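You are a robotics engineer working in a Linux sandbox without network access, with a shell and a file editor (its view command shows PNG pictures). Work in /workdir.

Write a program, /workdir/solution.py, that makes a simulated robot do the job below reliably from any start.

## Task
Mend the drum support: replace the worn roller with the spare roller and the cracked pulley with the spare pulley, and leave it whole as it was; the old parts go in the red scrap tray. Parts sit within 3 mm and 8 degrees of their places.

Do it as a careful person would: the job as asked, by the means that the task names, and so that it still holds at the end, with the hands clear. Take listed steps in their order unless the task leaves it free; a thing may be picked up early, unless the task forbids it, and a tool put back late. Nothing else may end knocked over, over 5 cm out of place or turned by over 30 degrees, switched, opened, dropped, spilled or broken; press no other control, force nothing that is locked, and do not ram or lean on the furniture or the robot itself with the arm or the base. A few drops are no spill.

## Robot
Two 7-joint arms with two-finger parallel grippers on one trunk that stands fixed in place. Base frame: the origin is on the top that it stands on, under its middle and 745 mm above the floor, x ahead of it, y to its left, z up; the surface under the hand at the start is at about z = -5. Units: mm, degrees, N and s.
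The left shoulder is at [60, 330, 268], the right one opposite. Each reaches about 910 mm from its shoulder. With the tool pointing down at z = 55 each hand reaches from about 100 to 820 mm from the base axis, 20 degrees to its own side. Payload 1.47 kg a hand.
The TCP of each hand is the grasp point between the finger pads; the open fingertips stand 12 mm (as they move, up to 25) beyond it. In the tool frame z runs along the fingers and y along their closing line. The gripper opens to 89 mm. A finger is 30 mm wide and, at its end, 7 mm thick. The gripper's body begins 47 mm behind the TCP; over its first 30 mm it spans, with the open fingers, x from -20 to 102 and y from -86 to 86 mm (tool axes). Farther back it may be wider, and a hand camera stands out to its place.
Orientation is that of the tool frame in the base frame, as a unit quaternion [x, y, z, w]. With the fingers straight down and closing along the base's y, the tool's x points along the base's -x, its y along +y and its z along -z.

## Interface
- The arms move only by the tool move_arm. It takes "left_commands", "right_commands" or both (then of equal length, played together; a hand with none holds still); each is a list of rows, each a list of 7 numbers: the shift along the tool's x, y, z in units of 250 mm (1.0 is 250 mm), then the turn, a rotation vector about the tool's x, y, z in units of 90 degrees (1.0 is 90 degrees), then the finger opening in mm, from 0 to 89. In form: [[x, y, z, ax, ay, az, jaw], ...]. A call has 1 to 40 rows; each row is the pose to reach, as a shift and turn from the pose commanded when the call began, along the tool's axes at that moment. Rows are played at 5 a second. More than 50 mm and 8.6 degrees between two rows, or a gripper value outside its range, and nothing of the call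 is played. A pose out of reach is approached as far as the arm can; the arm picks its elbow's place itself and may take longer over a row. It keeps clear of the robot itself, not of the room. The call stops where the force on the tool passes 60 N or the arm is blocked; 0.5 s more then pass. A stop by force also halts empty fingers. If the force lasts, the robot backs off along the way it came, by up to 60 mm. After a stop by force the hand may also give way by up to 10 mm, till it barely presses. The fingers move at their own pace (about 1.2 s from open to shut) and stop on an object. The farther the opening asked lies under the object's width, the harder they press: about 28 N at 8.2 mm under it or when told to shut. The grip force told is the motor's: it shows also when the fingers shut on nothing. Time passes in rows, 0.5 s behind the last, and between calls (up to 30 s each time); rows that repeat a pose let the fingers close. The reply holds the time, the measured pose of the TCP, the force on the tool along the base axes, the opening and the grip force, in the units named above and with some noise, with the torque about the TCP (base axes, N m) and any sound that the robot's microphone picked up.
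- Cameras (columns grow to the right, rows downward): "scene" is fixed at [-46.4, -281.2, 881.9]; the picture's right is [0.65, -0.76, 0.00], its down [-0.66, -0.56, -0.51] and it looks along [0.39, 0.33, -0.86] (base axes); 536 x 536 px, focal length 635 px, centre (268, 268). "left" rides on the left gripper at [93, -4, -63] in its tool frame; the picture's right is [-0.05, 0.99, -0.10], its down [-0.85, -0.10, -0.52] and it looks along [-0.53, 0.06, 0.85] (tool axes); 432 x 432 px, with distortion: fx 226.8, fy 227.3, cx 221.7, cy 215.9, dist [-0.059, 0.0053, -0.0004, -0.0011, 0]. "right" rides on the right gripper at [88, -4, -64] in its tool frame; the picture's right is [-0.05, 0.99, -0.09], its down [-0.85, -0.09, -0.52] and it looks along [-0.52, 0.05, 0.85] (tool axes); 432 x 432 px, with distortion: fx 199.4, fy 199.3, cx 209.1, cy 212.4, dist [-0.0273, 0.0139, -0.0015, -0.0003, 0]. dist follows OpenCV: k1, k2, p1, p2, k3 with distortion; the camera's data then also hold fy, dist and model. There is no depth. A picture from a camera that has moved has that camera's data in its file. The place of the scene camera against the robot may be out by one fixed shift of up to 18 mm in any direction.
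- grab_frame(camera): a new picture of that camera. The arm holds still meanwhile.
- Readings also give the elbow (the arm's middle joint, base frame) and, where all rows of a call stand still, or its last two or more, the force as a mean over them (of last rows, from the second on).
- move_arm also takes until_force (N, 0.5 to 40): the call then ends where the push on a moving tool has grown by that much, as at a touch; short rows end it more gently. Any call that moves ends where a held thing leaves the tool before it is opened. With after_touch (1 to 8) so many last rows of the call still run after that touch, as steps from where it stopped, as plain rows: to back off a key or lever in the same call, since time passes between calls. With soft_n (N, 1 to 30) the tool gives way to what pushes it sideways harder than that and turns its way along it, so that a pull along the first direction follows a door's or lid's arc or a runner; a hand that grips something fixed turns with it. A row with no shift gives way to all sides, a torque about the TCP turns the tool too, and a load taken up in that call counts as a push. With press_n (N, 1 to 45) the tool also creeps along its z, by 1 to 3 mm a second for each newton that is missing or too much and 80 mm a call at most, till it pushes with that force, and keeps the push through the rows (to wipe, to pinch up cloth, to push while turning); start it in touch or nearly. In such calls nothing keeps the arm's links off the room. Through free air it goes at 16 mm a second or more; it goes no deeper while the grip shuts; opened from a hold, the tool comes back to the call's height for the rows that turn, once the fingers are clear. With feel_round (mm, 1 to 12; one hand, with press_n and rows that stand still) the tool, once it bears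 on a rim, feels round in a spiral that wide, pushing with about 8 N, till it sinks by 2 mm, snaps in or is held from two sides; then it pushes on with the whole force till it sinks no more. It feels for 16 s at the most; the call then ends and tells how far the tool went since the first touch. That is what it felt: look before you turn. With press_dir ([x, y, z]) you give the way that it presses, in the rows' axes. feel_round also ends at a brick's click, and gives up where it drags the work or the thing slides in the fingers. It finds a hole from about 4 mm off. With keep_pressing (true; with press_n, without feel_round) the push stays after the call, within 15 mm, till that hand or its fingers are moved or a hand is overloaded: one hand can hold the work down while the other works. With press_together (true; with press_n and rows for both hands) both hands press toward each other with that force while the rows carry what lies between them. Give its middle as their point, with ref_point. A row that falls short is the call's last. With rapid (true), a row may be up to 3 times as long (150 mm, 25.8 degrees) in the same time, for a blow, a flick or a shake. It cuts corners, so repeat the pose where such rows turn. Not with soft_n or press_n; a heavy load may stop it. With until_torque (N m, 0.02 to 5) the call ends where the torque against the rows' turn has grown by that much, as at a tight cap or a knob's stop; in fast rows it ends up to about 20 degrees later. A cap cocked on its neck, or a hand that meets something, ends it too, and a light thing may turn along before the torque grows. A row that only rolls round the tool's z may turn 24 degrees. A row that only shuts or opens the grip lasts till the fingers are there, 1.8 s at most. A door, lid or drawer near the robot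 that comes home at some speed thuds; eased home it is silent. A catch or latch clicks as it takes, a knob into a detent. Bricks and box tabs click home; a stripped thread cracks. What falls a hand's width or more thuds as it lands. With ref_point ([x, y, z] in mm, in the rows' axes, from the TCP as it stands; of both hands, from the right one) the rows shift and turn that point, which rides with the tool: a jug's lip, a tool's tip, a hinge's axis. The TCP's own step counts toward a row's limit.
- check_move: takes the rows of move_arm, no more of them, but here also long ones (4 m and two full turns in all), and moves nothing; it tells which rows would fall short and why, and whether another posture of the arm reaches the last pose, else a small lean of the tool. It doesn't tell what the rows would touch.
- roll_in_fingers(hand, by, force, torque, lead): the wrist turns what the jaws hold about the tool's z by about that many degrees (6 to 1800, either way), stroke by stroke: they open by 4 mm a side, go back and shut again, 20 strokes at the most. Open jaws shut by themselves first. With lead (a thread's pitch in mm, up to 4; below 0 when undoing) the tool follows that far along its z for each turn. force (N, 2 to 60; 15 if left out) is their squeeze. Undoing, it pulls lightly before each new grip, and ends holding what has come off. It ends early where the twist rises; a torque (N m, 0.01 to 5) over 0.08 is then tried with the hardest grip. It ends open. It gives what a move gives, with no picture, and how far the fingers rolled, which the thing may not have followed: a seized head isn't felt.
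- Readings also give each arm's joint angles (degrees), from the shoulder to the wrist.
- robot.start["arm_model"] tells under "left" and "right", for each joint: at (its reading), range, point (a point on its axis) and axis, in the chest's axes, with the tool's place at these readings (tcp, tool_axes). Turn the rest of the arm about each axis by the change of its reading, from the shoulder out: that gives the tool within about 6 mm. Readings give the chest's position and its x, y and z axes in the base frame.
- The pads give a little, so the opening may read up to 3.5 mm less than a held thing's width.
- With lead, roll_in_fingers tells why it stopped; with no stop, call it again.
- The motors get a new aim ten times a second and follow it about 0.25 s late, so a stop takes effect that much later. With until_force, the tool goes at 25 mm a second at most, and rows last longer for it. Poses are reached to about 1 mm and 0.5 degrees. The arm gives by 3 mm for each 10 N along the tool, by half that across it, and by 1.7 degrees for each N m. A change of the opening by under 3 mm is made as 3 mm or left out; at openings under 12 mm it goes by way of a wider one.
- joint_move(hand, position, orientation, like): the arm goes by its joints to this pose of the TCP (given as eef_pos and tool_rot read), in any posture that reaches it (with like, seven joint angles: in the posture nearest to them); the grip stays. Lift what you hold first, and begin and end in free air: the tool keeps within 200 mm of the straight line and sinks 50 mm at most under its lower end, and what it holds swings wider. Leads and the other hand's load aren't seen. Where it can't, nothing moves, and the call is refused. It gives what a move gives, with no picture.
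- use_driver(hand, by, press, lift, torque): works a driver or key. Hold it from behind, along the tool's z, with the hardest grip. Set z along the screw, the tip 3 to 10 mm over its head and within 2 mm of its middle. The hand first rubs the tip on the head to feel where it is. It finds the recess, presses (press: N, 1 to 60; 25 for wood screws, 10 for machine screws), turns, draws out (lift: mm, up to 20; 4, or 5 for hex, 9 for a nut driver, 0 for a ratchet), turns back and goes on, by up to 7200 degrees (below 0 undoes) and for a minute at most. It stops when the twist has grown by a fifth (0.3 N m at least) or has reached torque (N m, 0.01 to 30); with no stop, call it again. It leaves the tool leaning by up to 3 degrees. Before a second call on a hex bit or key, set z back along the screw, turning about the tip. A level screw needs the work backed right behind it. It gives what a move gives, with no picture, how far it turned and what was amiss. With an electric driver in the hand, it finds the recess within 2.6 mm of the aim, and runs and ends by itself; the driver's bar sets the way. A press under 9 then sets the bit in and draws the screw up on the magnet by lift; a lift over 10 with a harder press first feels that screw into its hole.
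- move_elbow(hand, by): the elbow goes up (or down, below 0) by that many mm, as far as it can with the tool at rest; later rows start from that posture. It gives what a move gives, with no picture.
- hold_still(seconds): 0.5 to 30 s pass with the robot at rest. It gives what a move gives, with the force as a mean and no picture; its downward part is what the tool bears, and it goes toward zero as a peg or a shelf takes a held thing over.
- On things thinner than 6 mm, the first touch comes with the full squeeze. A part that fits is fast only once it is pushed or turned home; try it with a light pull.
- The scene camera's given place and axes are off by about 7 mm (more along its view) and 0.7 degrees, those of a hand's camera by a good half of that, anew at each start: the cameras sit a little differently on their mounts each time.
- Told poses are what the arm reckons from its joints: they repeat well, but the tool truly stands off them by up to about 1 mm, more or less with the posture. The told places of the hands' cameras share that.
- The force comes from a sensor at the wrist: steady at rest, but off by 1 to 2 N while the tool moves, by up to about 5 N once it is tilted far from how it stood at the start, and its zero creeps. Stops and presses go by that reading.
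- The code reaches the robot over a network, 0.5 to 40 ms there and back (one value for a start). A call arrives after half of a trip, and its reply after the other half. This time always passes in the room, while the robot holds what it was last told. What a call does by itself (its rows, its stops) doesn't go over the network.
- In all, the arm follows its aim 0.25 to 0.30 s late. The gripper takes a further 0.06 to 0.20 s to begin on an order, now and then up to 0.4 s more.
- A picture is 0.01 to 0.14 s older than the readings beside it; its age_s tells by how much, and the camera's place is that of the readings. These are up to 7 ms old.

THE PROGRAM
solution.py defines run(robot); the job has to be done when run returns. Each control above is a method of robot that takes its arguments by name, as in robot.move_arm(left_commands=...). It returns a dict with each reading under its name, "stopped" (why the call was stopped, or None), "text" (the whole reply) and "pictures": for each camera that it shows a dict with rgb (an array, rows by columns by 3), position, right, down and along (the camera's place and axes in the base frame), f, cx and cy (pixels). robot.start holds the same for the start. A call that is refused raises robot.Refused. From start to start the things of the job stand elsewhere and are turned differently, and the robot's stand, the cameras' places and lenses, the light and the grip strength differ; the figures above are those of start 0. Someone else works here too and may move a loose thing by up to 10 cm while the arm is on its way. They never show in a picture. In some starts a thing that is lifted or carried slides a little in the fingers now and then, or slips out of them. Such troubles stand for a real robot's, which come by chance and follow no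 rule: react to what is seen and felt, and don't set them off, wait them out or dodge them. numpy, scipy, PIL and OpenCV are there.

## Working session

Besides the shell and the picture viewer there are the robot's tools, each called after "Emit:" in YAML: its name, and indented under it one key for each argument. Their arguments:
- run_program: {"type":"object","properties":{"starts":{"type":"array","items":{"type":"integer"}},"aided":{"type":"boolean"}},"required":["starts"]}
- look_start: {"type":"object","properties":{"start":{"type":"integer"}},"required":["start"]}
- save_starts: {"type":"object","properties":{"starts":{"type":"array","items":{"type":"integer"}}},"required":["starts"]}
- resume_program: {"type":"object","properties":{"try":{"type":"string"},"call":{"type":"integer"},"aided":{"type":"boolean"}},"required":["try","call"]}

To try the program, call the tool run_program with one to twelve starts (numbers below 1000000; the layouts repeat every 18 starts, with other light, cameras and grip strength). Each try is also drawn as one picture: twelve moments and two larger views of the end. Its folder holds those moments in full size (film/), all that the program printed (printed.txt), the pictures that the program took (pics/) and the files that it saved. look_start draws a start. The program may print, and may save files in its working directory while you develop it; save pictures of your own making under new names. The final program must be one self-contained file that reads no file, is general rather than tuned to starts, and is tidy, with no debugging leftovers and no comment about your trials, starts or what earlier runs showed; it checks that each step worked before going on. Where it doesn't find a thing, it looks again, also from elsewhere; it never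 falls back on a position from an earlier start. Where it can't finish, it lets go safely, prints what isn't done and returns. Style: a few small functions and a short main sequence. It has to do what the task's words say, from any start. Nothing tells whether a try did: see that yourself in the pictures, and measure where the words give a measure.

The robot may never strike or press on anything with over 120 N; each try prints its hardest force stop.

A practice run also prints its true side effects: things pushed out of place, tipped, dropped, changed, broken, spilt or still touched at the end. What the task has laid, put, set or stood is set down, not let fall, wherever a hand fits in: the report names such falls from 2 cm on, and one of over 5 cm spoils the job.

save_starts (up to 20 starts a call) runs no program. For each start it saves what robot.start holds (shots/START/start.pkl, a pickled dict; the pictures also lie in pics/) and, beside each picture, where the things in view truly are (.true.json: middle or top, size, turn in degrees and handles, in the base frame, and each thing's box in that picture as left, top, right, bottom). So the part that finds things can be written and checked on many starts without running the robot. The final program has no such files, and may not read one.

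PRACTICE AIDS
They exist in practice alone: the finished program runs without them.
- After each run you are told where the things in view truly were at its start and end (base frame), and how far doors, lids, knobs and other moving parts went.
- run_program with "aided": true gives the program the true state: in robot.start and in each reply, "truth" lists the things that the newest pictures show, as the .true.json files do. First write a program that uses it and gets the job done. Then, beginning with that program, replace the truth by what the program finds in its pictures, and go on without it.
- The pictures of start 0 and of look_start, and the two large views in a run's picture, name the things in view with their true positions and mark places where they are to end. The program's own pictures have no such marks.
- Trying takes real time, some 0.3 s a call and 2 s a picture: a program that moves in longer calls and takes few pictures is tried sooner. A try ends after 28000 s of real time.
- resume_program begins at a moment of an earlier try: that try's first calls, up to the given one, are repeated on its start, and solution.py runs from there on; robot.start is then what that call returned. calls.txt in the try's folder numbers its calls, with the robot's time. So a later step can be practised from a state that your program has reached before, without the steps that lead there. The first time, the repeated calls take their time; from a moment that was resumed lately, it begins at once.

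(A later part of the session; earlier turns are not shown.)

```bash
cd /workdir && sed -n 1,420p dev/main.py
```

```text
"""Mend the drum support: swap the worn roller and the cracked pulley for the spares.

All parts are round, so they are found by fitting their rims to the edges in the hand
cameras' pictures. Lengths are in mm, angles in degrees and forces in N. The sizes given
here are nominal ones; the kit's real scale is measured from the spacing of its shafts.
"""
from collections import namedtuple
from dataclasses import dataclass, field, replace
from itertools import product

import cv2
import numpy as np
from scipy.linalg import block_diag
from scipy.optimize import least_squares
from scipy.spatial.transform import Rotation

# waist: radius at half height; rims: (radius, depth under the top face), the outer two last;
# colours: (colour, radius on the top face), the outer one last
Kind = namedtuple("Kind", "name radius height waist rims colours")
ROLLER_SHAPE = 29, 22, 28.7, ((8.5, 1), (21, 1.1), (28.9, 1.6), (28.7, 20.3))
PULLEY_SHAPE = 26, 22, 22, ((6.4, 0), (25.8, 0), (25.8, 21))
CAP = Kind("cap", 15, 20, 14.7, ((14.7, 0), (14.7, 19)), (("blue", 10),))
CAP_BORE = CAP._replace(waist=6.3, rims=((6.3, 0),))
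COLLAR = Kind("collar", 12.5, 11, 12.2, ((6.3, 0), (12.2, 0), (12.2, 10)), (("brass", 9.5),))
ROLLER = Kind("sound roller", *ROLLER_SHAPE, (("white", 16), ("black", 25)))
WORN_ROLLER = Kind("worn roller", *ROLLER_SHAPE, (("brown", 14), ("brown", 25)))
PULLEY = Kind("sound pulley", *PULLEY_SHAPE, (("white", 13), ("white", 23)))
CRACKED_PULLEY = Kind("cracked pulley", *PULLEY_SHAPE, (("yellow", 20),))

LAB_RANGES = {
    "blue": ((10, -15, -128), (95, 60, -20)),
    "brass": ((20, -18, 0), (101, 28, 128)),
    "white": ((55, -20, -20), (101, 18, 32)),
    "black": ((-1, -12, -14), (42, 12, 14)),
    "brown": ((15, -5, 1), (80, 28, 58)),
    "yellow": ((35, -22, 33), (101, 26, 128)),
    "red": ((8, 30, 8), (80, 128, 70)),
}

SPACING = 100                                # from shaft to shaft
WHEEL_FOOT, WHEEL_TOP = 22.4, 44.4           # heights are counted from the kit's board
SHAFT_TOP = {-1: 70, 0: 59, 1: 70}           # by seat: right, middle, left
LEVELS = (-8.5, 0, 16, 22.4, 44.4, 55.4)     # table, board, plate and places on a shaft
TRAY_FLOOR, TRAY_RIM = 3, 30
UPRIGHT = np.cos(np.radians(14))
WRIST = 258                                  # from the TCP
FOLDED = 228                                 # the wrist comes no nearer to its shoulder
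REAR_LIMIT = 70                              # the grippers stay ahead of this x, clear of the stand behind it
LEAN_RANGE = (-42, 24)                       # within it the gripper's body clears the bench
TRIES = 8

UP = np.array([0.0, 0.0, 1.0])
SLIDE, SINK, TIP, TURN = np.split(np.eye(6), [2, 3, 5])   # motions: a shift, then a turn
RING = np.array([[np.cos(a), np.sin(a), 0] for a in np.radians(np.arange(0, 360, 10))])
AXES = [Rotation.from_euler("yz", [tilt, bearing], degrees=True).apply(UP)   # spread over all ways to lie
        for tilt, end, step in ((0, 1, 1), (20, 360, 45), (45, 360, 24), (90, 180, 20))
        for bearing in range(0, end, step)]
BODY = [(x, y, z) for z, edge in ((-45, -20), (-71, -46))   # of the gripper, in the tool frame
        for x in range(edge, 116, 10) for y in range(-70, 71, 10)]


class Setback(Exception):
    """A step did not work out."""


def require(condition, trouble):
    if not condition:
        raise Setback(trouble)


def unit(vectors):
    return vectors / np.maximum(np.linalg.norm(vectors, axis=-1, keepdims=True), 1e-9)


def apart(a, b):
    """Level distance between points."""
    return np.linalg.norm((a - b)[..., :2], axis=-1)


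def at_height(point, z):
    return np.array([point[0], point[1], z])


def turned(angle, vectors):
    return Rotation.from_euler("z", angle, degrees=True).apply(vectors)


def pointing_down(yaw, lean=0.0, roll=0.0):
    """Tool orientation; a positive lean takes the wrist over to the camera's side."""
    return Rotation.from_euler("ZYX", [yaw, -lean, roll], degrees=True) * Rotation.from_quat([0, 1, 0, 0])


def righting(axis):
    """For a part's axis in the tool frame: the lean that stands it up best, and the tilt that is left."""
    lean = (np.degrees(np.arctan2(-axis[0], -axis[2])) + 225) % 360 - 225
    return np.clip(lean, *LEAN_RANGE), abs(lean - np.clip(lean, *LEAN_RANGE))


def best(scored):
    """The (thing, score) with the highest score."""
    return max(scored, key=lambda pair: pair[1])


def fingertip(gap):
    """How far the fingertips stand beyond the TCP at this opening."""
    return np.interp(gap, [0, 20, 40, 50, 60, 75, 89], [24.3, 24.9, 24, 22.6, 21, 17.1, 12.1])


# ---------------------------------------------------------------- pictures

def edge_field(lab):
    """Edge directions as (cos, sin) of twice the normal's angle, about 1 long on an edge."""
    gx, gy = cv2.Scharr(lab, -1, 1, 0) / 32, cv2.Scharr(lab, -1, 0, 1) / 32
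    xx, yy, xy = (gx * gx).sum(2), (gy * gy).sum(2), (gx * gy).sum(2)
    peak = cv2.GaussianBlur(cv2.dilate(xx + yy, np.ones((3, 3))), (0, 0), 0.7)
    return np.dstack([xx - yy, 2 * xy]) / (peak + 1)[..., None]


def coloured(lab, colour):
    low, high = LAB_RANGES[colour]
    return ((lab > low) & (lab < high)).all(-1).astype(np.float32)


def level_grid(centre, reach):
    """A level square of points 1 mm apart, x along its rows."""
    steps = np.arange(-reach, reach + 1.0)
    return centre + np.stack(np.meshgrid(steps, steps, 0.0), -1)[:, :, 0]


def peaks(grid, score, least, window):
    """The grid points at the eight highest local peaks of a score."""
    found = (score > least) & (score == cv2.dilate(score, np.ones((window, window))))
    return grid[found][np.argsort(-score[found])[:8]]


def ring_mean(image, radius, weight=np.ones_like):
    """The mean over a ring round each pixel, weighted by a function of twice the bearing."""
    y, x = np.mgrid[-36:37, -36:37]
    ring = np.exp(-2 * (np.hypot(x, y) - radius) ** 2)
    return cv2.filter2D(image, -1, ring * weight(2 * np.arctan2(y, x)) / ring.sum())


class View:
    """One picture and the camera that took it."""

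    def __init__(self, picture, mount):
        self.picture = picture
        rgb = cv2.GaussianBlur(np.asarray(picture["rgb"], np.float32) / 255, (0, 0), 0.8)
        self.lab = cv2.cvtColor(rgb, cv2.COLOR_RGB2Lab)
        self.edges = edge_field(self.lab)
        self.correct(mount)

    def correct(self, mount):
        """Shift and turn the told camera pose by the camera's error on its mount."""
        axes = np.array([self.picture[key] for key in ("right", "down", "along")], float)
        self.eye = self.picture["position"] + mount[:3] @ axes
        self.axes = Rotation.from_rotvec(mount[3:], degrees=True).as_matrix() @ axes

    def project(self, points):
        lens = self.picture
        local = (points - self.eye) @ self.axes.T
        x, y = np.moveaxis(np.clip(local[..., :2] / np.maximum(local[..., 2:], 1), -3, 3), -1, 0)
        k1, k2, p1, p2, k3 = lens.get("dist", np.zeros(5))
        r2 = np.minimum(x * x + y * y, 4)
        gain = 1 + r2 * (k1 + r2 * (k2 + r2 * k3))
        u = x * gain + 2 * p1 * x * y + p2 * (r2 + 2 * x * x)
        v = y * gain + 2 * p2 * x * y + p1 * (r2 + 2 * y * y)
        return np.stack([lens["cx"] + lens["f"] * u, lens["cy"] + lens.get("fy", lens["f"]) * v], -1)

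    def sample(self, image, points, unseen=0.0):
        """The image's values at a two-dimensional array of points."""
        pixels = self.project(points).astype(np.float32)
        return cv2.remap(image, pixels, None, cv2.INTER_LINEAR, borderValue=unseen)

    def offset(self, a, b):
        """Distance between two points across the line of sight."""
        return np.linalg.norm(np.cross(b - a, unit(a - self.eye)))

    def clutter(self, points):
        """For each row of points, the share that does not lie on plain ground."""
        busy = (np.linalg.norm(self.edges, axis=2) > 0.6) | (self.lab[..., 0] < 14)
        busy = cv2.dilate(busy.astype(np.float32), np.ones((3, 3)))
        return self.sample(busy, points, unseen=1.0).mean(1)

    def near_face(self, kind, scale, centre, axis):
        """Middle, normal and spokes of the flat face that a part turns to the camera."""
        normal = axis if axis @ (self.eye - centre) > 0 else -axis
        spokes = Rotation.align_vectors([normal], [UP])[0].apply(RING)
        return centre + normal * kind.height * scale / 2, normal, spokes

    def likeness(self, part, scale):
        """How much of a part's face, or else of its side, has the colours that it should have."""
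        face, normal, ring = self.near_face(part.kind, scale, part.centre, part.axis)
        samples = [(colour, face + ring * radius * scale) for colour, radius in part.kind.colours]
        toward = unit(self.eye - part.centre)
        if min(normal @ toward, normal[2]) < 0.55:   # the face is turned away or lies in shade
            front = ring[np.argsort(ring @ (toward + UP))[-10:]]
            samples = [(samples[-1][0], part.centre + front * part.kind.waist * scale)]
        return min(coloured(self.sample(self.lab, points[None]), colour).mean() for colour, points in samples)

    def sightings(self, kind, scale, near, reach):
        """Centres of the upright parts of a kind round a point and level with it, best first."""
        rise = UP * kind.height * scale / 2
        grid = level_grid(near + rise, reach)
        lab = cv2.GaussianBlur(self.sample(self.lab, grid), (0, 0), 0.7)
        cos, sin = cv2.split(edge_field(lab))
        score = np.mean([ring_mean(cos, radius * scale, np.cos) + ring_mean(sin, radius * scale, np.sin)
                         for radius, depth in kind.rims if depth < 2], 0)
        for colour, radius in kind.colours:
            score *= ring_mean(coloured(lab, colour), radius * scale) > 0.65
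        return peaks(grid, score, 0.3, 21) - rise

    def blobs(self, kind, scale, near, reach):
        """Places round a point where something of a part's colour and size stands out, best first."""
        grid, size = level_grid(near, reach)[::3, ::3], kind.radius * scale / 3
        lab = self.sample(self.lab, grid, unseen=(-9, 0, 0))
        mask = np.max([coloured(lab, colour) for colour, _ in kind.colours], 0)
        lab, mask = (cv2.GaussianBlur(image, (0, 0), 0.3 * size) for image in (lab, mask))
        around = [np.roll(lab, shift, (0, 1)) for shift in np.round(RING[::2, :2] * 1.5 * size).astype(int)]
        score = np.linalg.norm(lab - around, axis=3).min(0) * (mask > 0.5)
        return peaks(grid, score, 9, 11)

    def outline(self, kind, scale, centre, axis):
        """Points on the visible edges of a part, and the edges' directions there."""
        face, normal, ring = self.near_face(kind, scale, centre, axis)
        side_on = normal @ unit(self.eye - centre) < 0.55
        points, tangents = [], []
        for radius, depth in np.array(kind.rims[-2:] if side_on else kind.rims) * scale:
            outward = ring[(ring @ (self.eye - face) > radius) | (depth < 2)]
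            points.append(face - normal * depth + outward * radius)
            tangents.append(np.cross(normal, outward))
        if side_on:
            flank = unit(np.cross(normal, self.eye - centre)) * kind.waist * scale
            points += [np.linspace(face, 2 * centre - face, 18)[3:-3] + side * flank for side in (1, -1)]
            tangents += [normal] * 24
        return np.vstack(points), np.vstack(tangents)


def fit(views, shapes, scale, motions, reach, axis=UP):
    """Move (kind, centre) shapes as one body till their outlines lie on the pictures' edges.

    Returns the best mix of the given motions (shift, then turn about the shapes' middle)
    and the share of the outline that finds an edge there.
    """
    pivot = np.mean([centre for _, centre in shapes], 0)
    outlines = [np.hstack([view.outline(kind, scale, centre, axis) for kind, centre in shapes]) for view in views]
    random, motion = np.random.default_rng(0), np.zeros(6)
    for spread in np.geomspace(reach, 0.15, 8):
        trials = np.vstack([motion, motion + random.uniform(-spread, spread, (400, len(motions))) @ motions])
        turns = Rotation.from_rotvec(-trials[:, 3:], degrees=True).as_matrix()
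        hits = []
        for view, (points, tangents) in zip(views, outlines):
            moved = (points - pivot) @ turns + (pivot + trials[:, :3])[:, None]
            tx, ty = unit(view.project(moved[0] + 0.1 * tangents @ turns[0]) - view.project(moved[0])).T
            hits.append((view.sample(view.edges, moved) * np.c_[ty * ty - tx * tx, -2 * tx * ty]).sum(2))
        scores = np.hstack(hits).clip(0).mean(1)
        motion = trials[scores.argmax()]
    return motion, scores.max()


# ---------------------------------------------------------------- the things and the hands

@dataclass(eq=False)
class Part:
    kind: Kind
    centre: np.ndarray = None                          # where it last was, if off the support
    axis: np.ndarray = field(default_factory=UP.copy)  # toward the face that belongs on top
    blocked_yaws: list = field(default_factory=list)   # grasps that met an obstacle
    tried_places: list = field(default_factory=list)   # where it was to be parked before

    def stand(self, scale):
        """How high the centre is above the lowest point."""
        return scale * (self.kind.radius * np.hypot(*self.axis[:2]) + self.kind.height / 2 * abs(self.axis[2]))

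    def fitted(self, views, scale, motions, reach):
        """A copy of the part, moved to where it fits some views best, and its score there."""
        motion, score = fit(views, [(self.kind, self.centre)], scale, motions, reach, self.axis)
        axis = Rotation.from_rotvec(motion[3:], degrees=True).apply(self.axis)
        return replace(self, centre=self.centre + motion[:3], axis=axis), score


@dataclass
class Support:
    origin: np.ndarray   # on the board under the middle shaft
    yaw: float           # the direction from its front to its back
    scale: float
    stacks: dict         # the parts on each seat, lowest first

    def point(self, along, back=0.0, up=0.0):
        return self.origin + turned(self.yaw, [back, along, up]) * self.scale

    def local(self, points):
        """(back, along, up) of points."""
        return turned(-self.yaw, points - self.origin) / self.scale

    def place(self, seat, part):
        """The centre of a part on a seat, where it is or would come next."""
        stack = self.stacks[seat]
        below = stack[:stack.index(part)] if part in stack else stack
        return self.point(seat * SPACING, up=WHEEL_FOOT + sum(p.kind.height for p in below) + part.kind.height / 2)

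    def has_near(self, point):
        """Whether a point is on or beside the board: short of the leaflet, the walls and the robot."""
        back, along, _ = self.local(point)
        return back < 215 and abs(along) < 500 and point[0] > REAR_LIMIT + 30

    def bears(self, point, level):
        """Whether a part could rest at this level there: on the bench, the plate, a wheel or a shaft."""
        back, along, _ = np.abs(self.local(point))
        if level >= WHEEL_FOOT:
            return np.hypot(back, min(along, abs(along - SPACING))) < (30 if level == WHEEL_TOP else 6)
        return level <= 0 or (back < 55 and along < 160)

    def hits(self, points):
        """Which points lie in the plate, the flange at its back, a shaft or a mounted part."""
        back, along, up = self.local(points).T
        on_shaft = np.hypot(back, (along + SPACING / 2) % SPACING - SPACING / 2) < 9
        hit = (abs(along) < 158) & (abs(back - 6) < 49) & (up < np.select([on_shaft, back > 44], [72, 45], 14))
        for kind, centre in self.shapes():
            hit |= (apart(points, centre) < kind.radius + 3) & (points[:, 2] < centre[2] + kind.height)
        return hit

    def crowds(self, pos, rot):
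        """How badly the gripper's body would run into the support at a pose, from 0 to 1."""
        return self.hits(pos + rot.apply(BODY)).mean() ** 0.25

    def seat_of(self, part):
        return next((seat for seat, stack in self.stacks.items() if part in stack), None)

    def shapes(self, which=slice(None)):
        """(kind, centre) of the mounted parts."""
        return [(part.kind, self.place(seat, part)) for seat, stack in self.stacks.items() for part in stack[which]]

    def tops(self):
        return self.shapes(slice(-1, None))

    def cap_top(self, seat):
        return self.place(seat, self.stacks[seat][-1]) + UP * CAP.height * self.scale / 2


class Hand:
    """One arm with its gripper and camera; side is 1 for the left and -1 for the right."""

    def __init__(self, robot, side):
        self.robot, self.side, self.name = robot, side, "left" if side > 0 else "right"
        self.shoulder = np.array([60.0, 330.0 * side, 268.0])
        self.mount = np.zeros(6)
        self.jaw, self.resting, self.snapped = 89.0, False, False
        self.load = self.load_offset = self.load_axis = None   # its pose is kept in the tool frame
        self.read(robot.start)
        self.clear_z = 200.0   # from this height on, the fingers pass over the work

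    def read(self, reply, aim=None):
        """Take in a reply; a position that was aimed at and reached steadies the reading."""
        self.pos = np.array(reply[self.name + "_eef_pos"], float)
        if aim is not None and not reply["stopped"] and np.linalg.norm(aim - self.pos) < 2:
            self.pos += 0.6 * (aim - self.pos)
        self.rot = Rotation.from_quat(reply[self.name + "_tool_rot"])
        self.elbow_out = self.side * (reply[self.name + "_elbow"][1] - self.shoulder[1])
        self.gap, self.pull = reply[self.name + "_finger_gap"], -reply[self.name + "_force"][2]
        self.snapped |= any(line.startswith("heard") and "snap" in line for line in reply["text"].splitlines())
        if self.load:
            self.load.centre = self.pos + self.rot.apply(self.load_offset)
            self.load.axis = self.rot.apply(self.load_axis)
            if "left the tool" in reply["text"] or self.gap < self.jaw + 3:
                self.load = None
                raise Setback("it slipped out of the fingers")
        return reply["stopped"]

    def play(self, rows, aim=None, **options):
        self.resting = False
        return self.read(self.robot.move_arm(**{self.name + "_commands": rows}, **options), aim)

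    def angles(self):
        """Yaw, lean and roll, the yaw counted round the way that the wrist can turn."""
        yaw, pitch, roll = (self.rot * pointing_down(0).inv()).as_euler("ZYX", degrees=True)
        return np.array([self.side * ((self.side * yaw + 20) % 360 - 20), -pitch, roll])

    def bearing(self, point):
        """How far inward from straight ahead the arm swings to reach a point."""
        x, y, _ = point - self.shoulder
        return np.degrees(np.arctan2(-self.side * y, x))

    def easy_yaw(self, point, facing):
        """A yaw that keeps the camera in front of the work and the wrist off its stop."""
        return self.side * max(self.side * facing + 35, 65 - self.bearing(point))

    @property
    def load_lean(self):
        return righting(self.load_axis)[0] if self.load else 0.0

    def to_bring(self, centre, yaw):
        """Where the TCP goes for the load, if there is one, to have its centre there."""
        return centre - pointing_down(yaw, self.load_lean).apply(self.load_offset) if self.load else centre

    def rows(self, pos, yaw=None, lean=0.0, step=30):
        start = self.angles()
        turn = np.zeros(3) if yaw is None else [yaw, lean, 0] - start
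        count = int(min(40, 1 + max(np.linalg.norm(pos - self.pos) / step, np.linalg.norm(turn) / 7.5)))
        rows = []
        for share in np.arange(1, count + 1) / count:
            shift = self.rot.inv().apply(pos - self.pos) * share
            twist = (self.rot.inv() * pointing_down(*(start + turn * share))).as_rotvec(degrees=True)
            rows.append(np.r_[shift / 250, twist / 90, self.jaw].tolist())
        return rows

    def move(self, pos, yaw=None, lean=0.0, step=30):
        rows = self.rows(pos, yaw, lean, step)
        stopped = self.play((rows + rows[-1:])[:40], pos)
        require(not stopped, f"the {self.name} arm was stopped: {stopped}")

    def rise(self, more=0):
        if self.pos[2] < self.clear_z + more - 3:
            self.move(at_height(self.pos, self.clear_z + more), step=10 if self.load else 20)

    def swing(self, pos, yaw, lean=0.0):
        """Go a long way by the joints, into a posture with the elbow inward, away from the room."""
        wrist = pos - pointing_down(yaw, lean).apply([0, 0, WRIST])
        bearing, tuck = self.bearing(wrist), np.interp(apart(wrist, self.shoulder), [280, 380, 440], [55, 35, 0])
        posture = [bearing - tuck, -20, tuck, 130, 0, 60, bearing + self.side * yaw - 190]
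```

```bash
cd /workdir && sed -n 420,760p dev/main.py
```

```text
        posture = [bearing - tuck, -20, tuck, 130, 0, 60, bearing + self.side * yaw - 190]
        self.rise(40)
        try:
            reply = self.robot.joint_move(hand=self.name, position=pos.tolist(), like=list(map(float, posture)),
                                          orientation=pointing_down(yaw, lean).as_quat().tolist())
        except self.robot.Refused:
            require(apart(wrist, self.shoulder) > FOLDED - 20, f"the {self.name} arm cannot fold that far")
            return self.move(pos, yaw, lean, step=10)
        require(not self.read(reply, pos), f"the {self.name} arm was stopped: {reply['stopped']}")

    def travel(self, pos, yaw, lean=0.0):
        """Go to a point, or to above it, passing over the work."""
        if apart(pos, self.pos) > 115 or abs([yaw, lean, 0] - self.angles()).max() > 30 or self.elbow_out > 0:
            self.swing(at_height(pos, max(pos[2], self.clear_z + 40)), yaw, lean)
        self.rise()
        self.move(at_height(pos, max(pos[2], self.clear_z)), yaw, lean)

    def reaches(self, pos, yaw, lean):
        reply = self.robot.check_move(**{self.name + "_commands": self.rows(pos, yaw, lean)})
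        return "every row is in reach" in reply["text"]

    def feel_to(self, pos, force=4):
        """Go slowly toward a point till something is touched."""
        self.play(self.rows(pos, step=force), pos, until_force=force)

    def press(self, force, seconds, **options):
        self.play([[0, 0, 0, 0, 0, 0, self.jaw]] * int(np.clip(5 * seconds, 2, 40)), press_n=force,
                  press_dir=self.rot.inv().apply(-UP).tolist(), **options)

    def set_jaw(self, opening):
        self.jaw = float(np.clip(opening, 0, 89))
        self.play([[0, 0, 0, 0, 0, 0, self.jaw]] * 2, self.pos)

    def release(self):
        self.load = None
        self.set_jaw(self.gap + 10)

    def look(self):
        return View(self.robot.grab_frame(camera=self.name)["pictures"][self.name], self.mount)

    def look_at(self, point, height, facing, slant=22, turn=0):
        """Look at a point from a height above it, slanting by an angle from the vertical."""
        yaw = self.easy_yaw(point, facing) + self.side * turn
        pos = point + turned(yaw, [90 - height * np.tan(np.radians(slant)), 0, height - 63])
        pos[0] = max(pos[0], REAR_LIMIT + 110)
        pos += unit(at_height(pos - self.shoulder, 0)) * max(0, FOLDED + 12 - apart(pos, self.shoulder))
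        if not self.load:
            self.jaw = 89.0
        self.travel(pos, yaw)
        return self.look()


class Job:
    """The two hands and what is known about the things."""

    def __init__(self, robot):
        self.robot = robot
        self.hands = {side: Hand(robot, side) for side in (1, -1)}
        kinds = {-1: (ROLLER, COLLAR, CAP), 0: (CRACKED_PULLEY, CAP), 1: (ROLLER, COLLAR, CAP)}
        self.support = Support(np.zeros(3), 0.0, 1.0, {seat: list(map(Part, kinds[seat])) for seat in kinds})
        self.spares = [Part(ROLLER), Part(PULLEY)]
        self.parts = sum(self.support.stacks.values(), self.spares)
        self.worn_seat = self.tray = None
        self.setbacks = 0   # in the present step

    def lying_about(self, but):
        """The parts other than one that are known to be off the support."""
        return [part for part in self.parts
                if part is not but and part.centre is not None and self.support.seat_of(part) is None]

    def holder(self, part):
        return next((hand for hand in self.hands.values() if hand.load is part), None)

    def rest(self, hand):
        if not hand.resting:
            pos = at_height(self.support.point(310 * hand.side, 50), 240)
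            hand.swing(pos, hand.easy_yaw(pos, self.support.yaw), hand.load_lean)
            hand.resting = True

    def use(self, side):
        """The hand of one side, with the other one out of its way."""
        self.rest(self.hands[-side])
        return self.hands[side]

    def hand_for(self, *points):
        return self.use(1 if self.support.local(np.mean(points, 0))[1] > -45 else -1)


# ---------------------------------------------------------------- finding the support

def match_support(view, support, near, reach, tolerance):
    """The support as placed by the top parts of its two outermost stacks, or None."""
    seats = [seat for seat, stack in support.stacks.items() if stack]
    tops = support.tops()
    right, left = (view.sightings(kind, support.scale, at_height(near, centre[2]), reach)
                   for kind, centre in (tops[0], tops[-1]))
    guesses = [(None, 0.3)]
    for a, b in product(right, left):
        scale = apart(a, b) / (SPACING * (seats[-1] - seats[0]))
        yaw = np.degrees(np.arctan2(a[0] - b[0], b[1] - a[1]))
        if abs(scale - support.scale) < tolerance and abs(yaw - support.yaw) < 75:
            origin = at_height(a + (a - b) * seats[0] / (seats[-1] - seats[0]), support.origin[2])
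            guess = replace(support, origin=origin, yaw=yaw, scale=scale)
            guesses.append((guess, fit([view], guess.shapes(), scale, SLIDE, 2)[1]))
    return best(guesses)[0]


def find_support(job):
    """Look the bench over till the support is seen, and take its height by touch."""
    for hand in job.hands.values():
        hand.swing(np.array([330.0, 270.0 * hand.side, 260.0]), 50 * hand.side)
    hand, nominal = job.hands[1], job.support
    for x, y in ((340, 20), (340, 140), (340, -90), (260, 20), (420, 20)):
        view = hand.look_at(np.array([x, y, 60.0]), 320, 0)
        guesses = (match_support(view, replace(nominal, scale=scale), np.array([x, y, 0.0]), 330, 0.08)
                   for scale in (0.97, 0.9, 1.04))
        job.support = next(filter(None, guesses), nominal)
        if job.support is not nominal:
            break
    require(job.support is not nominal, "the drum support is not to be seen")
    support, hand = job.support, job.use(1)
    touch = support.cap_top(0) + UP * fingertip(0)
    for each in job.hands.values():
        each.clear_z = touch[2] + 45
    hand.jaw = 0.0
    hand.travel(touch, hand.easy_yaw(touch, support.yaw))
    hand.feel_to(touch - UP * 20, force=3)
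    require(hand.pos[2] > touch[2] - 18, "the middle cap was not felt")
    support.origin[2] += hand.pos[2] - touch[2]
    for each in job.hands.values():
        each.clear_z = hand.pos[2] + 26


def adjust(job, hand, seen):
    """Solve for the support's place and size and the camera's mount from (view, seat, pixel)."""
    touched = job.support.cap_top(0)[2]

    def misfit(values):
        support = job.support
        support.origin[:2], support.yaw, support.scale, hand.mount = values[:2], values[2], values[3], values[4:]
        support.origin[2] += touched - support.cap_top(0)[2]
        errors = [hand.mount / [4, 4, 5, 0.4, 0.4, 0.4]]
        for view, seat, pixel in seen:
            view.correct(hand.mount)
            centre = support.place(seat, support.stacks[seat][-1])
            errors.append((view.project(centre) - pixel) * np.linalg.norm(centre - view.eye) / view.picture["f"] / 0.4)
        return np.concatenate(errors)

    first = np.r_[job.support.origin[:2], job.support.yaw, job.support.scale, hand.mount]
    misfit(least_squares(misfit, first, loss="soft_l1", x_scale="jac").x)


def calibrate(job, hand):
    """Learn how a camera sits on its hand by looking at the three caps from several sides."""
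    support, views, seen = job.support, [], []
    for height, slant, turn in ((270, 20, 0), (170, 25, 90), (150, 25, 170), (115, 38, 170),
                                (115, 38, 85), (115, 38, 0), (150, 25, 0)):
        view = hand.look_at(support.cap_top(0), height, support.yaw, slant, turn)
        views.append(view)
        for seat, (_, centre) in zip(support.stacks, support.tops()):
            for rough in view.sightings(CAP, support.scale, centre, 45)[:1]:
                shift, score = fit([view], [(CAP, rough)], support.scale, SLIDE, 2)
                if score > 0.55:
                    seen.append((view, seat, view.project(rough + shift[:3])))
        if len(seen) > 2:
            adjust(job, hand, seen)
    require(len(seen) > 9, f"the {hand.name} camera does not see the caps well")
    return views[0]


def survey(job):
    """Find the support, calibrate both cameras on it and tell which roller is worn."""
    find_support(job)
    views = [calibrate(job, job.use(side)) for side in (1, -1)]
    support = job.support

    def tyre_lightness(seat):
        tyre = support.point(seat * SPACING, up=WHEEL_FOOT + ROLLER.height) + RING[None] * 25 * support.scale
        return np.median([view.sample(view.lab, tyre)[..., 0] for view in views])

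    job.worn_seat = max((1, -1), key=tyre_lightness)
    require(tyre_lightness(job.worn_seat) > tyre_lightness(-job.worn_seat) + 6, "neither roller looks worn")
    support.stacks[job.worn_seat][0].kind = WORN_ROLLER


def locate_support(job, hand):
    """See where the support, which is loose on its board, stands now; tells whether it was seen."""
    support = job.support
    for height, turn in ((150, 0), (220, 40), (300, 0)):
        view = hand.look_at(support.point(0, up=SHAFT_TOP[0]), height, support.yaw, 22, turn)
        seen = match_support(view, support, support.origin, 250, 0.04)
        if seen:
            seen.scale = support.scale
            motion, _ = fit([view], seen.tops(), seen.scale, [*SLIDE, *TURN], 1.5)
            pivot = np.mean([centre for _, centre in seen.tops()], 0)
            support.origin = pivot + motion[:3] + turned(motion[5], seen.origin - pivot)
            support.yaw = seen.yaw + motion[5]
            return True
    return False


def see_load(job, hand, view, likely):
    """See how the load sits in the fingers; other motions than the likely ones must fit clearly better."""
    part, scale, across = hand.load, job.support.scale, hand.rot.apply([0, 1, 0])
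    ray = unit(part.centre - view.eye)
    any_way = block_diag([2 * ray, np.cross(ray, across) / 3, across / 4], 3 * across)
    moved, score = part.fitted([view], scale, likely, 2)
    tilted, tilted_score = moved.fitted([view], scale, any_way, 4)
    seen, _ = best([(part, 0.3), (moved, score), (tilted, tilted_score - 0.13)])
    part.centre = seen.centre
    if np.linalg.norm(seen.axis - part.axis) > np.radians(4):
        part.axis = seen.axis
    hand.load_offset, hand.load_axis = hand.rot.inv().apply([part.centre - hand.pos, part.axis])


def line_up(job, hand, seat, z):
    """Bring the load, or else the empty fingers, to height z over a shaft."""
    support = job.support
    yaw = hand.easy_yaw(support.point(seat * SPACING), support.yaw)

    def aim():
        return hand.to_bring(at_height(support.point(seat * SPACING), z), yaw)

    for lost in (False, True):
        require(not lost or locate_support(job, hand), "the support is not to be seen as it should be")
        hand.travel(aim(), yaw, hand.load_lean)
        hand.feel_to(aim())
        view = hand.look()
        shift, score = fit([view], support.shapes(), support.scale, SLIDE, 1.5)
        if score > 0.15 and np.linalg.norm(shift) < 3.5:
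            support.origin = support.origin + shift[:3]
            break
    if hand.load:
        see_load(job, hand, view, 7 * SINK)
    hand.move(at_height(aim(), max(aim()[2], hand.pos[2])), yaw, hand.load_lean)


# ---------------------------------------------------------------- finding loose things

def search(job, point, height, slant):
    """Views of a point, then of its surroundings, then of the whole board, each with its aim."""
    support = job.support
    back, along, up = support.local(point)
    around = [(along + a, back + b) for a, b in ((0, 0), (0, -110), (-110, 0), (110, 0), (0, 110))]
    board = [(a, b) for a in (-300, 0, 300) for b in (-80, 60)]
    yield job.hand_for(point).look_at(point, height, support.yaw, slant), point
    for index, (a, b) in enumerate(around + board):
        aim = support.point(np.clip(a, -360, 360), np.clip(b, -150, 90), up)
        yield job.hand_for(aim).look_at(aim, 320, support.yaw, turn=0 if index % 2 else 50), aim


def best_pose(views, kind, scale, near):
    """A part near a point that stands, leans or lies as fits some views best, and its score."""
    ray = unit(near - views[0].eye)
    motions, poses = [*SLIDE * kind.radius / 25, np.r_[ray, 0, 0, 0], *TIP, *TURN], []
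    for axis in AXES:
        part = Part(kind, axis=axis)
        part.centre = near + ray / ray[2] * (part.stand(scale) - 0.8 * kind.radius)
        part, score = part.fitted(views, scale, motions, 10)
        poses.append((part, score * (views[0].likeness(part, scale) > 0.7)))
    return best(poses)


def spot(job, view, part, near, reach):
    """The likeliest such part in a view that is none of the other known ones, or None."""
    support, kind, scale = job.support, part.kind, job.support.scale
    others = [centre for other, centre in support.shapes() if other is kind]
    others += [other.centre for other in job.lying_about(but=part) if other.kind is kind]

    def unknown(finder, levels, height):
        return [centre for level in levels
                for centre in finder(kind, scale, at_height(near, support.point(0, up=level + height)[2]), reach)
                if support.has_near(centre) and support.bears(centre, level)
                and all(view.offset(centre, other) > 18 for other in others)]

    seen = [(None, 0.42)] + [Part(kind, centre).fitted([view], scale, SLIDE, 1.5)
                             for centre in unknown(view.sightings, LEVELS, kind.height / 2)]
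    if part.centre is not None and best(seen)[1] < 0.7:
        for centre in unknown(view.blobs, LEVELS[1:3], 0.8 * kind.radius):
            tipped, score = best_pose([view], kind, scale, centre)
            seen.append((tipped, score - 0.08))
    return best(seen)[0]


def inspect(job, view, part):
    """A spotted part with its right way up, or None if a look along its axis does not bear it out."""
    support, scale = job.support, job.support.scale
    if abs(part.axis[2]) < UPRIGHT:
        hand = job.hand_for(part.centre)
        turn = np.degrees(np.arctan2(part.axis[1], part.axis[0])) - hand.easy_yaw(part.centre, support.yaw)
        above, view = view, hand.look_at(part.centre, 170, support.yaw, 42, hand.side * turn % 180)
        part, score = best_pose([above, view], part.kind, scale, part.centre)
        if score < 0.42:
            return None
    part.axis = UP if abs(part.axis[2]) > UPRIGHT else part.axis * np.sign(part.axis[2])
    if part.kind is CAP:
        _, normal, _ = view.near_face(CAP, scale, part.centre, part.axis)
        _, bore_score = fit([view], [(CAP_BORE, part.centre)], scale, SLIDE, 2, part.axis)
        part.axis = -normal if bore_score > 0.45 else normal
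    return part


def find(job, part):
    """Find a loose part; returns a view from above it."""
    support = job.support
    near = support.point(-300 * np.sign(support.local(job.tray)[1])) if part.centre is None else part.centre
    near = at_height(near, support.point(0, up=part.kind.height)[2])
    for view, aim in search(job, near, *((300, 22) if part.centre is None else (200, 14))):
        seen = spot(job, view, part, aim, 240)
        if seen and (apart(seen.centre, aim) > 25 or view.eye[2] - seen.centre[2] > 250):
            view = job.hand_for(seen.centre).look_at(seen.centre, 200, support.yaw, 14)
            seen = spot(job, view, part, seen.centre, 80)
        seen = seen and inspect(job, view, seen)
        if seen:
            part.centre, part.axis = seen.centre, seen.axis
            return view
    raise Setback(f"the {part.kind.name} is not to be seen")


def find_tray(job):
    """Find the red tray; returns the view, the direction of its length and its half sizes."""
    support = job.support
    near = support.point(270, up=TRAY_RIM) if job.tray is None else job.tray
    for view, aim in search(job, near, 300, 20):
        for _ in range(3):
            grid = level_grid(aim, 300)
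            red = coloured(view.sample(view.lab, grid), "red").astype(np.uint8)
            patches, _ = cv2.findContours(red, cv2.RETR_EXTERNAL, cv2.CHAIN_APPROX_SIMPLE)
            patch = max(patches, key=cv2.contourArea, default=None)
            if patch is None or cv2.contourArea(patch) < 7000:
                break
            middle, (length, width), angle = cv2.minAreaRect(patch)
            centre = grid[0, 0] + [*middle, 0]
            if apart(centre, aim) < 25 and min(length, width) > 85:
                job.tray = centre
                return view, angle + 90 * (width > length), np.sort([length, width])[::-1] / 2
            view, aim = job.hand_for(centre).look_at(centre, 300, support.yaw, 20), centre
    raise Setback("the red tray is not to be seen")


def clearest(view, places, radius, costs=0.0):
```

```bash
cd /workdir && sed -n 760,1070p dev/main.py
```

```text
def clearest(view, places, radius, costs=0.0):
    """Of some places, the one with the least lying on and round it."""
    disc = np.vstack([RING * r for r in np.linspace(3, radius, 14)])
    return places[np.argmin(view.clutter(places[:, None] + disc) + costs)]


def in_tray(job, part):
    find(job, part)
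    _, angle, half_sizes = find_tray(job)
    return (np.abs(turned(-angle, part.centre - job.tray)[:2]) < half_sizes - 15).all()


# ---------------------------------------------------------------- taking and leaving parts

def grasp_point(job, part, yaw, lean):
    """Where the TCP goes for the pads to cover a part with the fingertips just above its foot."""
    scale, angle = job.support.scale, np.radians(abs(lean))
    past_centre = min((part.stand(scale) - 1.5 - 15 * np.sin(angle)) / np.cos(angle), 10)
    return part.centre + pointing_down(yaw, lean).apply(UP) * (past_centre - fingertip(2 * part.kind.radius * scale))


def choose_grasp(job, hand, part, view):
    """The yaw and lean in reach that leave the gripper most room and let it stand the part upright."""
    support, radius = job.support, part.kind.radius * job.support.scale
    tips = [(x, side * (radius + y), fingertip(2 * radius))
            for x in range(-18, 19, 3) for y in range(5, 20, 2) for side in (1, -1)]
    easy, options = hand.easy_yaw(part.centre, support.yaw), []
    for yaw, lean in product(hand.side * np.arange(abs(easy) - 30, 300, 10), (0, 7, 13, 18, *LEAN_RANGE)):
        pos, rot = grasp_point(job, part, yaw, lean), pointing_down(yaw, lean)
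        wrist = pos - rot.apply([0, 0, WRIST])
        if apart(wrist, hand.shoulder) > FOLDED and min(wrist[0], *(pos + rot.apply(BODY))[:, 0]) > REAR_LIMIT:
            axis = rot.inv().apply(part.axis)
            cost = abs(yaw - easy) / 2000 + abs(lean) / 50 + righting(axis)[1] / 25 + 10 * axis[1] ** 2
            cost += view.clutter(part.centre + turned(yaw, tips)[None] * [1, 1, 0])[0]
            cost += 3 * support.hits(pos + rot.apply(tips)).mean() + support.crowds(pos, rot)
            cost += sum(0.3 * np.cos(np.radians(yaw - blocked)) ** 8 for blocked in part.blocked_yaws)
            options.append((cost, yaw, lean))
    for _, yaw, lean in sorted(options)[:30]:
        if hand.reaches(grasp_point(job, part, yaw, lean), yaw, lean):
            return yaw, lean
    raise Setback(f"the {part.kind.name} is out of reach")


def lower_round(job, hand, part):
    """Lower the open fingers round a part; tells whether they got far enough down."""
    scale, (yaw, lean, _) = job.support.scale, hand.angles()
    pos = grasp_point(job, part, yaw, lean)
    hand.feel_to(pos, force=5)
    short = hand.pos[2] - pos[2]
    if short > 1:
        hand.move(hand.pos + UP * (1 + fingertip(2 * part.kind.radius * scale) - fingertip(hand.gap)))
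    return short < part.kind.height / 3


def grip(job, hand, part):
    """Shut the fingers on a part and see how it sits in them."""
    width = 2 * part.kind.radius * job.support.scale
    hand.set_jaw(width - 11)
    if abs(hand.gap - width) > 4.5:
        hand.set_jaw(width + 12)
        raise Setback("it was not between the fingers")
    across = hand.rot.apply([0, 1, 0])
    hand.load, part.axis = part, unit(part.axis - across * (part.axis @ across))
    see_load(job, hand, hand.look(), SLIDE)


def hold_down(job, hand, seat):
    """Keep the support on the board with shut fingers on a cap, leaning away from the other hand."""
    yaw, lean = job.support.yaw + hand.side * 240, 20
    rot = pointing_down(yaw, lean)
    pos = job.support.cap_top(seat) - rot.apply([12, 0, fingertip(0)])
    hand.jaw = 0.0
    hand.travel(pos + UP * 35, yaw, lean)
    hand.feel_to(pos - UP * 8, force=3)
    require(abs(hand.pos[2] - pos[2]) < 6, "the support could not be held down")
    hand.press(30, 1.6, soft_n=2, keep_pressing=True)


def take_off(job, hand, part, seat):
    """Grip the top part of a stack; a cap is pulled loose while the other hand holds the support."""
    support, helper = job.support, job.hands[-hand.side]
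    locate_support(job, hand)
    hand.jaw = 2 * part.kind.radius * support.scale + 12
    line_up(job, hand, seat, hand.clear_z)
    part.centre, part.axis = support.place(seat, part), UP
    if part.kind is CAP:
        hold_down(job, helper, seat + helper.side)
    require(lower_round(job, hand, part), "the fingers met something on their way down")
    grip(job, hand, part)
    if part.kind is CAP:
        hand.move(hand.pos + UP * 14, step=1.5)
        require(hand.pull < 5, "the cap did not come loose")
    support.stacks[seat].remove(part)
    job.rest(helper)


def pick_up(job, hand, part, view):
    """Grip a loose part, after a second look from over it has given its height."""
    support, scale = job.support, job.support.scale
    yaw, lean = choose_grasp(job, hand, part, view)
    hand.jaw = 2 * part.kind.radius * scale + 12
    hand.travel(grasp_point(job, part, yaw, lean) + UP * 50, yaw, lean)
    close = hand.look()
    seen, _ = part.fitted([view, close], scale, [*SLIDE / 3, np.r_[2 * unit(part.centre - view.eye), 0, 0, 0]], 5)
    foot = support.local(seen.centre)[2] - part.stand(1)
    level = min(LEVELS, key=lambda usual: abs(usual - foot) - 1.5 * (usual == 0))
    if abs(level - foot) < 70 / part.kind.radius:
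        seen.centre[2] += (level - foot) * scale
    seen, score = seen.fitted([close], scale, SLIDE, 1.5)
    require(score + close.likeness(seen, scale) / 3 > 0.44, "it is no longer where it was seen")
    part.centre = seen.centre
    hand.move(at_height(grasp_point(job, part, yaw, lean), hand.pos[2]), yaw, lean)
    if not lower_round(job, hand, part):
        part.blocked_yaws.append(yaw)
        sides = part.centre + np.outer([1, -1], turned(yaw, [0, part.kind.radius + 12, 0]))
        free = clearest(view, sides, 12, support.hits(sides - UP * (part.stand(scale) - 2)))
        hand.feel_to(hand.pos + UP * 2 + unit(free - part.centre) * 22, force=3)
        raise Setback("the fingers met something beside it and nudged it away")
    grip(job, hand, part)


def take(job, part, goal):
    """Get a part into the hand that suits its way to a goal, and lift it."""
    hand, seat = job.holder(part), job.support.seat_of(part)
    if seat is not None:
        hand = job.use(job.worn_seat) if part.kind is CAP else job.hand_for(job.support.place(seat, part), goal)
        take_off(job, hand, part, seat)
    elif not hand:
        view = find(job, part)
        for seat, stack in job.support.stacks.items():
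            if view.offset(part.centre, job.support.place(seat, part)) < 7:
                stack.append(part)
                raise Setback("it had slid down a shaft")
        hand, tipped = job.hand_for(part.centre, goal), part.axis[2] < UPRIGHT
        pick_up(job, hand, part, view)
        if tipped:
            park(job, part)
            raise Setback("it had tipped and was first set down turned")
    hand.rise()
    return job.use(hand.side)


def set_down(job, hand, place, yaw):
    """Lower the load on to a place till it bears, and let go."""
    part = hand.load
    hand.travel(hand.to_bring(place, yaw), yaw, hand.load_lean)
    centre = place + UP * part.stand(job.support.scale)
    hand.feel_to(hand.to_bring(centre - UP * 15, yaw))
    if part.centre[2] > centre[2] + 4:
        see_load(job, hand, hand.look(), 7 * SINK)
    slack = min(8 + abs(hand.load_lean) / 6 + 2 * job.setbacks, 18)
    require(part.centre[2] < centre[2] + slack, "something is in the way of setting it down")
    hand.release()
    hand.rise()


def thread(job, hand, seat):
    """Slide the load down a shaft, feeling for the bore if it lands on the shaft's end."""
    support, part = job.support, hand.load
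    home = support.place(seat, part)[2]
    entry = support.point(0, up=SHAFT_TOP[seat] + part.kind.height / 2)[2]
    line_up(job, hand, seat, entry + 9)
    hand.feel_to(hand.pos - UP * (part.centre[2] - home + 2))
    if part.centre[2] > entry - 6:
        hand.press(8, 0, feel_round=5)
    for force in (5, 8):
        if home + 3.5 < part.centre[2] < entry - 2:
            hand.press(force, 1 + (part.centre[2] - home) / 5, soft_n=1)
    require(part.centre[2] < home + 9, "it did not go down the shaft")
    hand.release()
    support.stacks[seat].append(part)
    hand.rise()


def press_home(job, hand, seat):
    """Push on a cap with shut fingers, harder and harder, till it clicks."""
    pos = job.support.cap_top(seat) + UP * fingertip(0)
    hand.travel(pos, hand.easy_yaw(pos, job.support.yaw))
    hand.set_jaw(0)
    hand.feel_to(pos - UP * 5, force=3)
    for force in (14, 26, 38, 45, 45):
        if not hand.snapped:
            hand.press(force, 1.4, soft_n=2)
    if not hand.snapped:
        hand.move(hand.pos - UP * 3)   # about 10 N more than a press can give
    hand.press(2, 3, soft_n=1)         # ease off, so that the fingers do not drag the support
    hand.rise()
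    require(hand.snapped, "the cap did not click")


# ---------------------------------------------------------------- the steps of the job

def park(job, part):
    """Set a part down on a free place in front of the support."""
    support, radius = job.support, part.kind.radius
    places = np.array([support.point(along, -92) for along in np.r_[75:-200:-15, 90:170:15] * job.worn_seat])
    keep_off = [(hand.shoulder, FOLDED) for hand in job.hands.values()] + [(place, 50) for place in part.tried_places]
    keep_off += [(other.centre, other.kind.radius + radius + 25) for other in job.lying_about(but=part)]
    costs = sum(np.maximum(room - apart(places, point), 0) / 50 for point, room in keep_off)
    hand = job.holder(part) or job.use(job.worn_seat)
    yaw = hand.easy_yaw(places[0], support.yaw)
    costs += [support.crowds(hand.to_bring(place + UP * 30, yaw), pointing_down(yaw, hand.load_lean))
              for place in places]
    view = hand.look_at(support.point(0, -92), 250, support.yaw, 18)
    place = clearest(view, places, radius + 17, costs + np.arange(len(places)) * 0.003)
    hand = take(job, part, place)
    part.tried_places.append(place)
    set_down(job, hand, place, hand.easy_yaw(place, support.yaw))


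def scrap(job, part):
    """Lay a part in the emptier half of the tray, the fingers across its diagonal."""
    if job.holder(part):
        park(job, part)
    view, angle, (half_length, _) = find_tray(job)
    floor = at_height(job.tray, job.support.point(0, up=TRAY_FLOOR)[2])
    place = clearest(view, floor + np.outer([0.4, -0.4], turned(angle, [half_length, 0, 0])), 35)
    hand = take(job, part, place)
    easy = hand.easy_yaw(place, job.support.yaw)
    set_down(job, hand, place, easy + hand.side * (hand.side * (angle + 45 - easy) % 90))
    require(in_tray(job, part), "it does not lie in the tray")


def mount(job, part, seat):
    """Put a part on a shaft and check that it sits there; a cap is pressed till it clicks."""
    support = job.support
    if job.holder(part):
        park(job, part)
    hand = job.use(job.worn_seat)
    if part not in support.stacks[seat]:
        locate_support(job, hand)
        hand = take(job, part, support.place(seat, part))
    hand.snapped = False
    if hand.load:
        thread(job, hand, seat)
    if not hand.snapped:
        centre = support.place(seat, part)
        view = hand.look_at(centre, 170, support.yaw, 14)
        if not any(apart(seen, centre) < 6 for seen in view.sightings(part.kind, support.scale, centre, 50)):
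            support.stacks[seat].remove(part)
            raise Setback("it does not sit on its shaft")
        if part.kind is CAP:
            press_home(job, hand, seat)


def plan(job):
    """The steps of the job as (what is to be done, function, arguments)."""
    seat = job.worn_seat
    worn, collar, roller_cap = job.support.stacks[seat]
    cracked, pulley_cap = job.support.stacks[0]
    spare_roller, spare_pulley = job.spares
    return [
        ("take the roller's cap off", park, roller_cap),
        ("take the collar off", park, collar),
        ("scrap the worn roller", scrap, worn),
        ("fit the spare roller", mount, spare_roller, seat),
        ("take the pulley's cap off", park, pulley_cap),
        ("scrap the cracked pulley", scrap, cracked),
        ("fit the spare pulley", mount, spare_pulley, 0),
        ("put the collar back", mount, collar, seat),
        ("put the roller's cap back", mount, roller_cap, seat),
        ("put the pulley's cap back", mount, pulley_cap, 0),
        ("check that both old parts lie in the tray", check_tray, worn, cracked),
    ]


def check_tray(job, *parts):
    for part in parts:
        if job.holder(part) or not in_tray(job, part):
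            scrap(job, part)


def attempt(job, title, step, *arguments):
    """Do a step, beginning it afresh after each setback; tells whether it got done."""
    for job.setbacks in range(TRIES):
        try:
            for hand in job.hands.values():
                if job.support.seat_of(hand.load) is not None:
                    hand.release()
            for hand in job.hands.values():
                hand.rise()
            step(job, *arguments)
            return True
        except (Setback, job.robot.Refused) as trouble:
            print(f"Setback in the step '{title}': {trouble}.")
    return False


def stand_clear(job):
    """Set down whatever is still held, if need be right where it is, and take both hands away."""
    for hand in job.hands.values():
        if hand.load:
            attempt(job, "set down what is held", park, hand.load)
        if hand.load:
            hand.feel_to(at_height(hand.pos, job.support.origin[2]))
            hand.release()
    for hand in job.hands.values():
        job.rest(hand)


def run(robot):
    job = Job(robot)
    if not attempt(job, "survey the support", survey):
        print("Not done: the support could not be surveyed, so nothing was replaced.")
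        return
    steps = plan(job)
    while steps and attempt(job, *steps[0]):
        del steps[0]
    attempt(job, "stand clear", stand_clear)
    print("Not done: " + "; ".join(step[0] for step in steps) + "." if steps else "The drum support is mended.")
```

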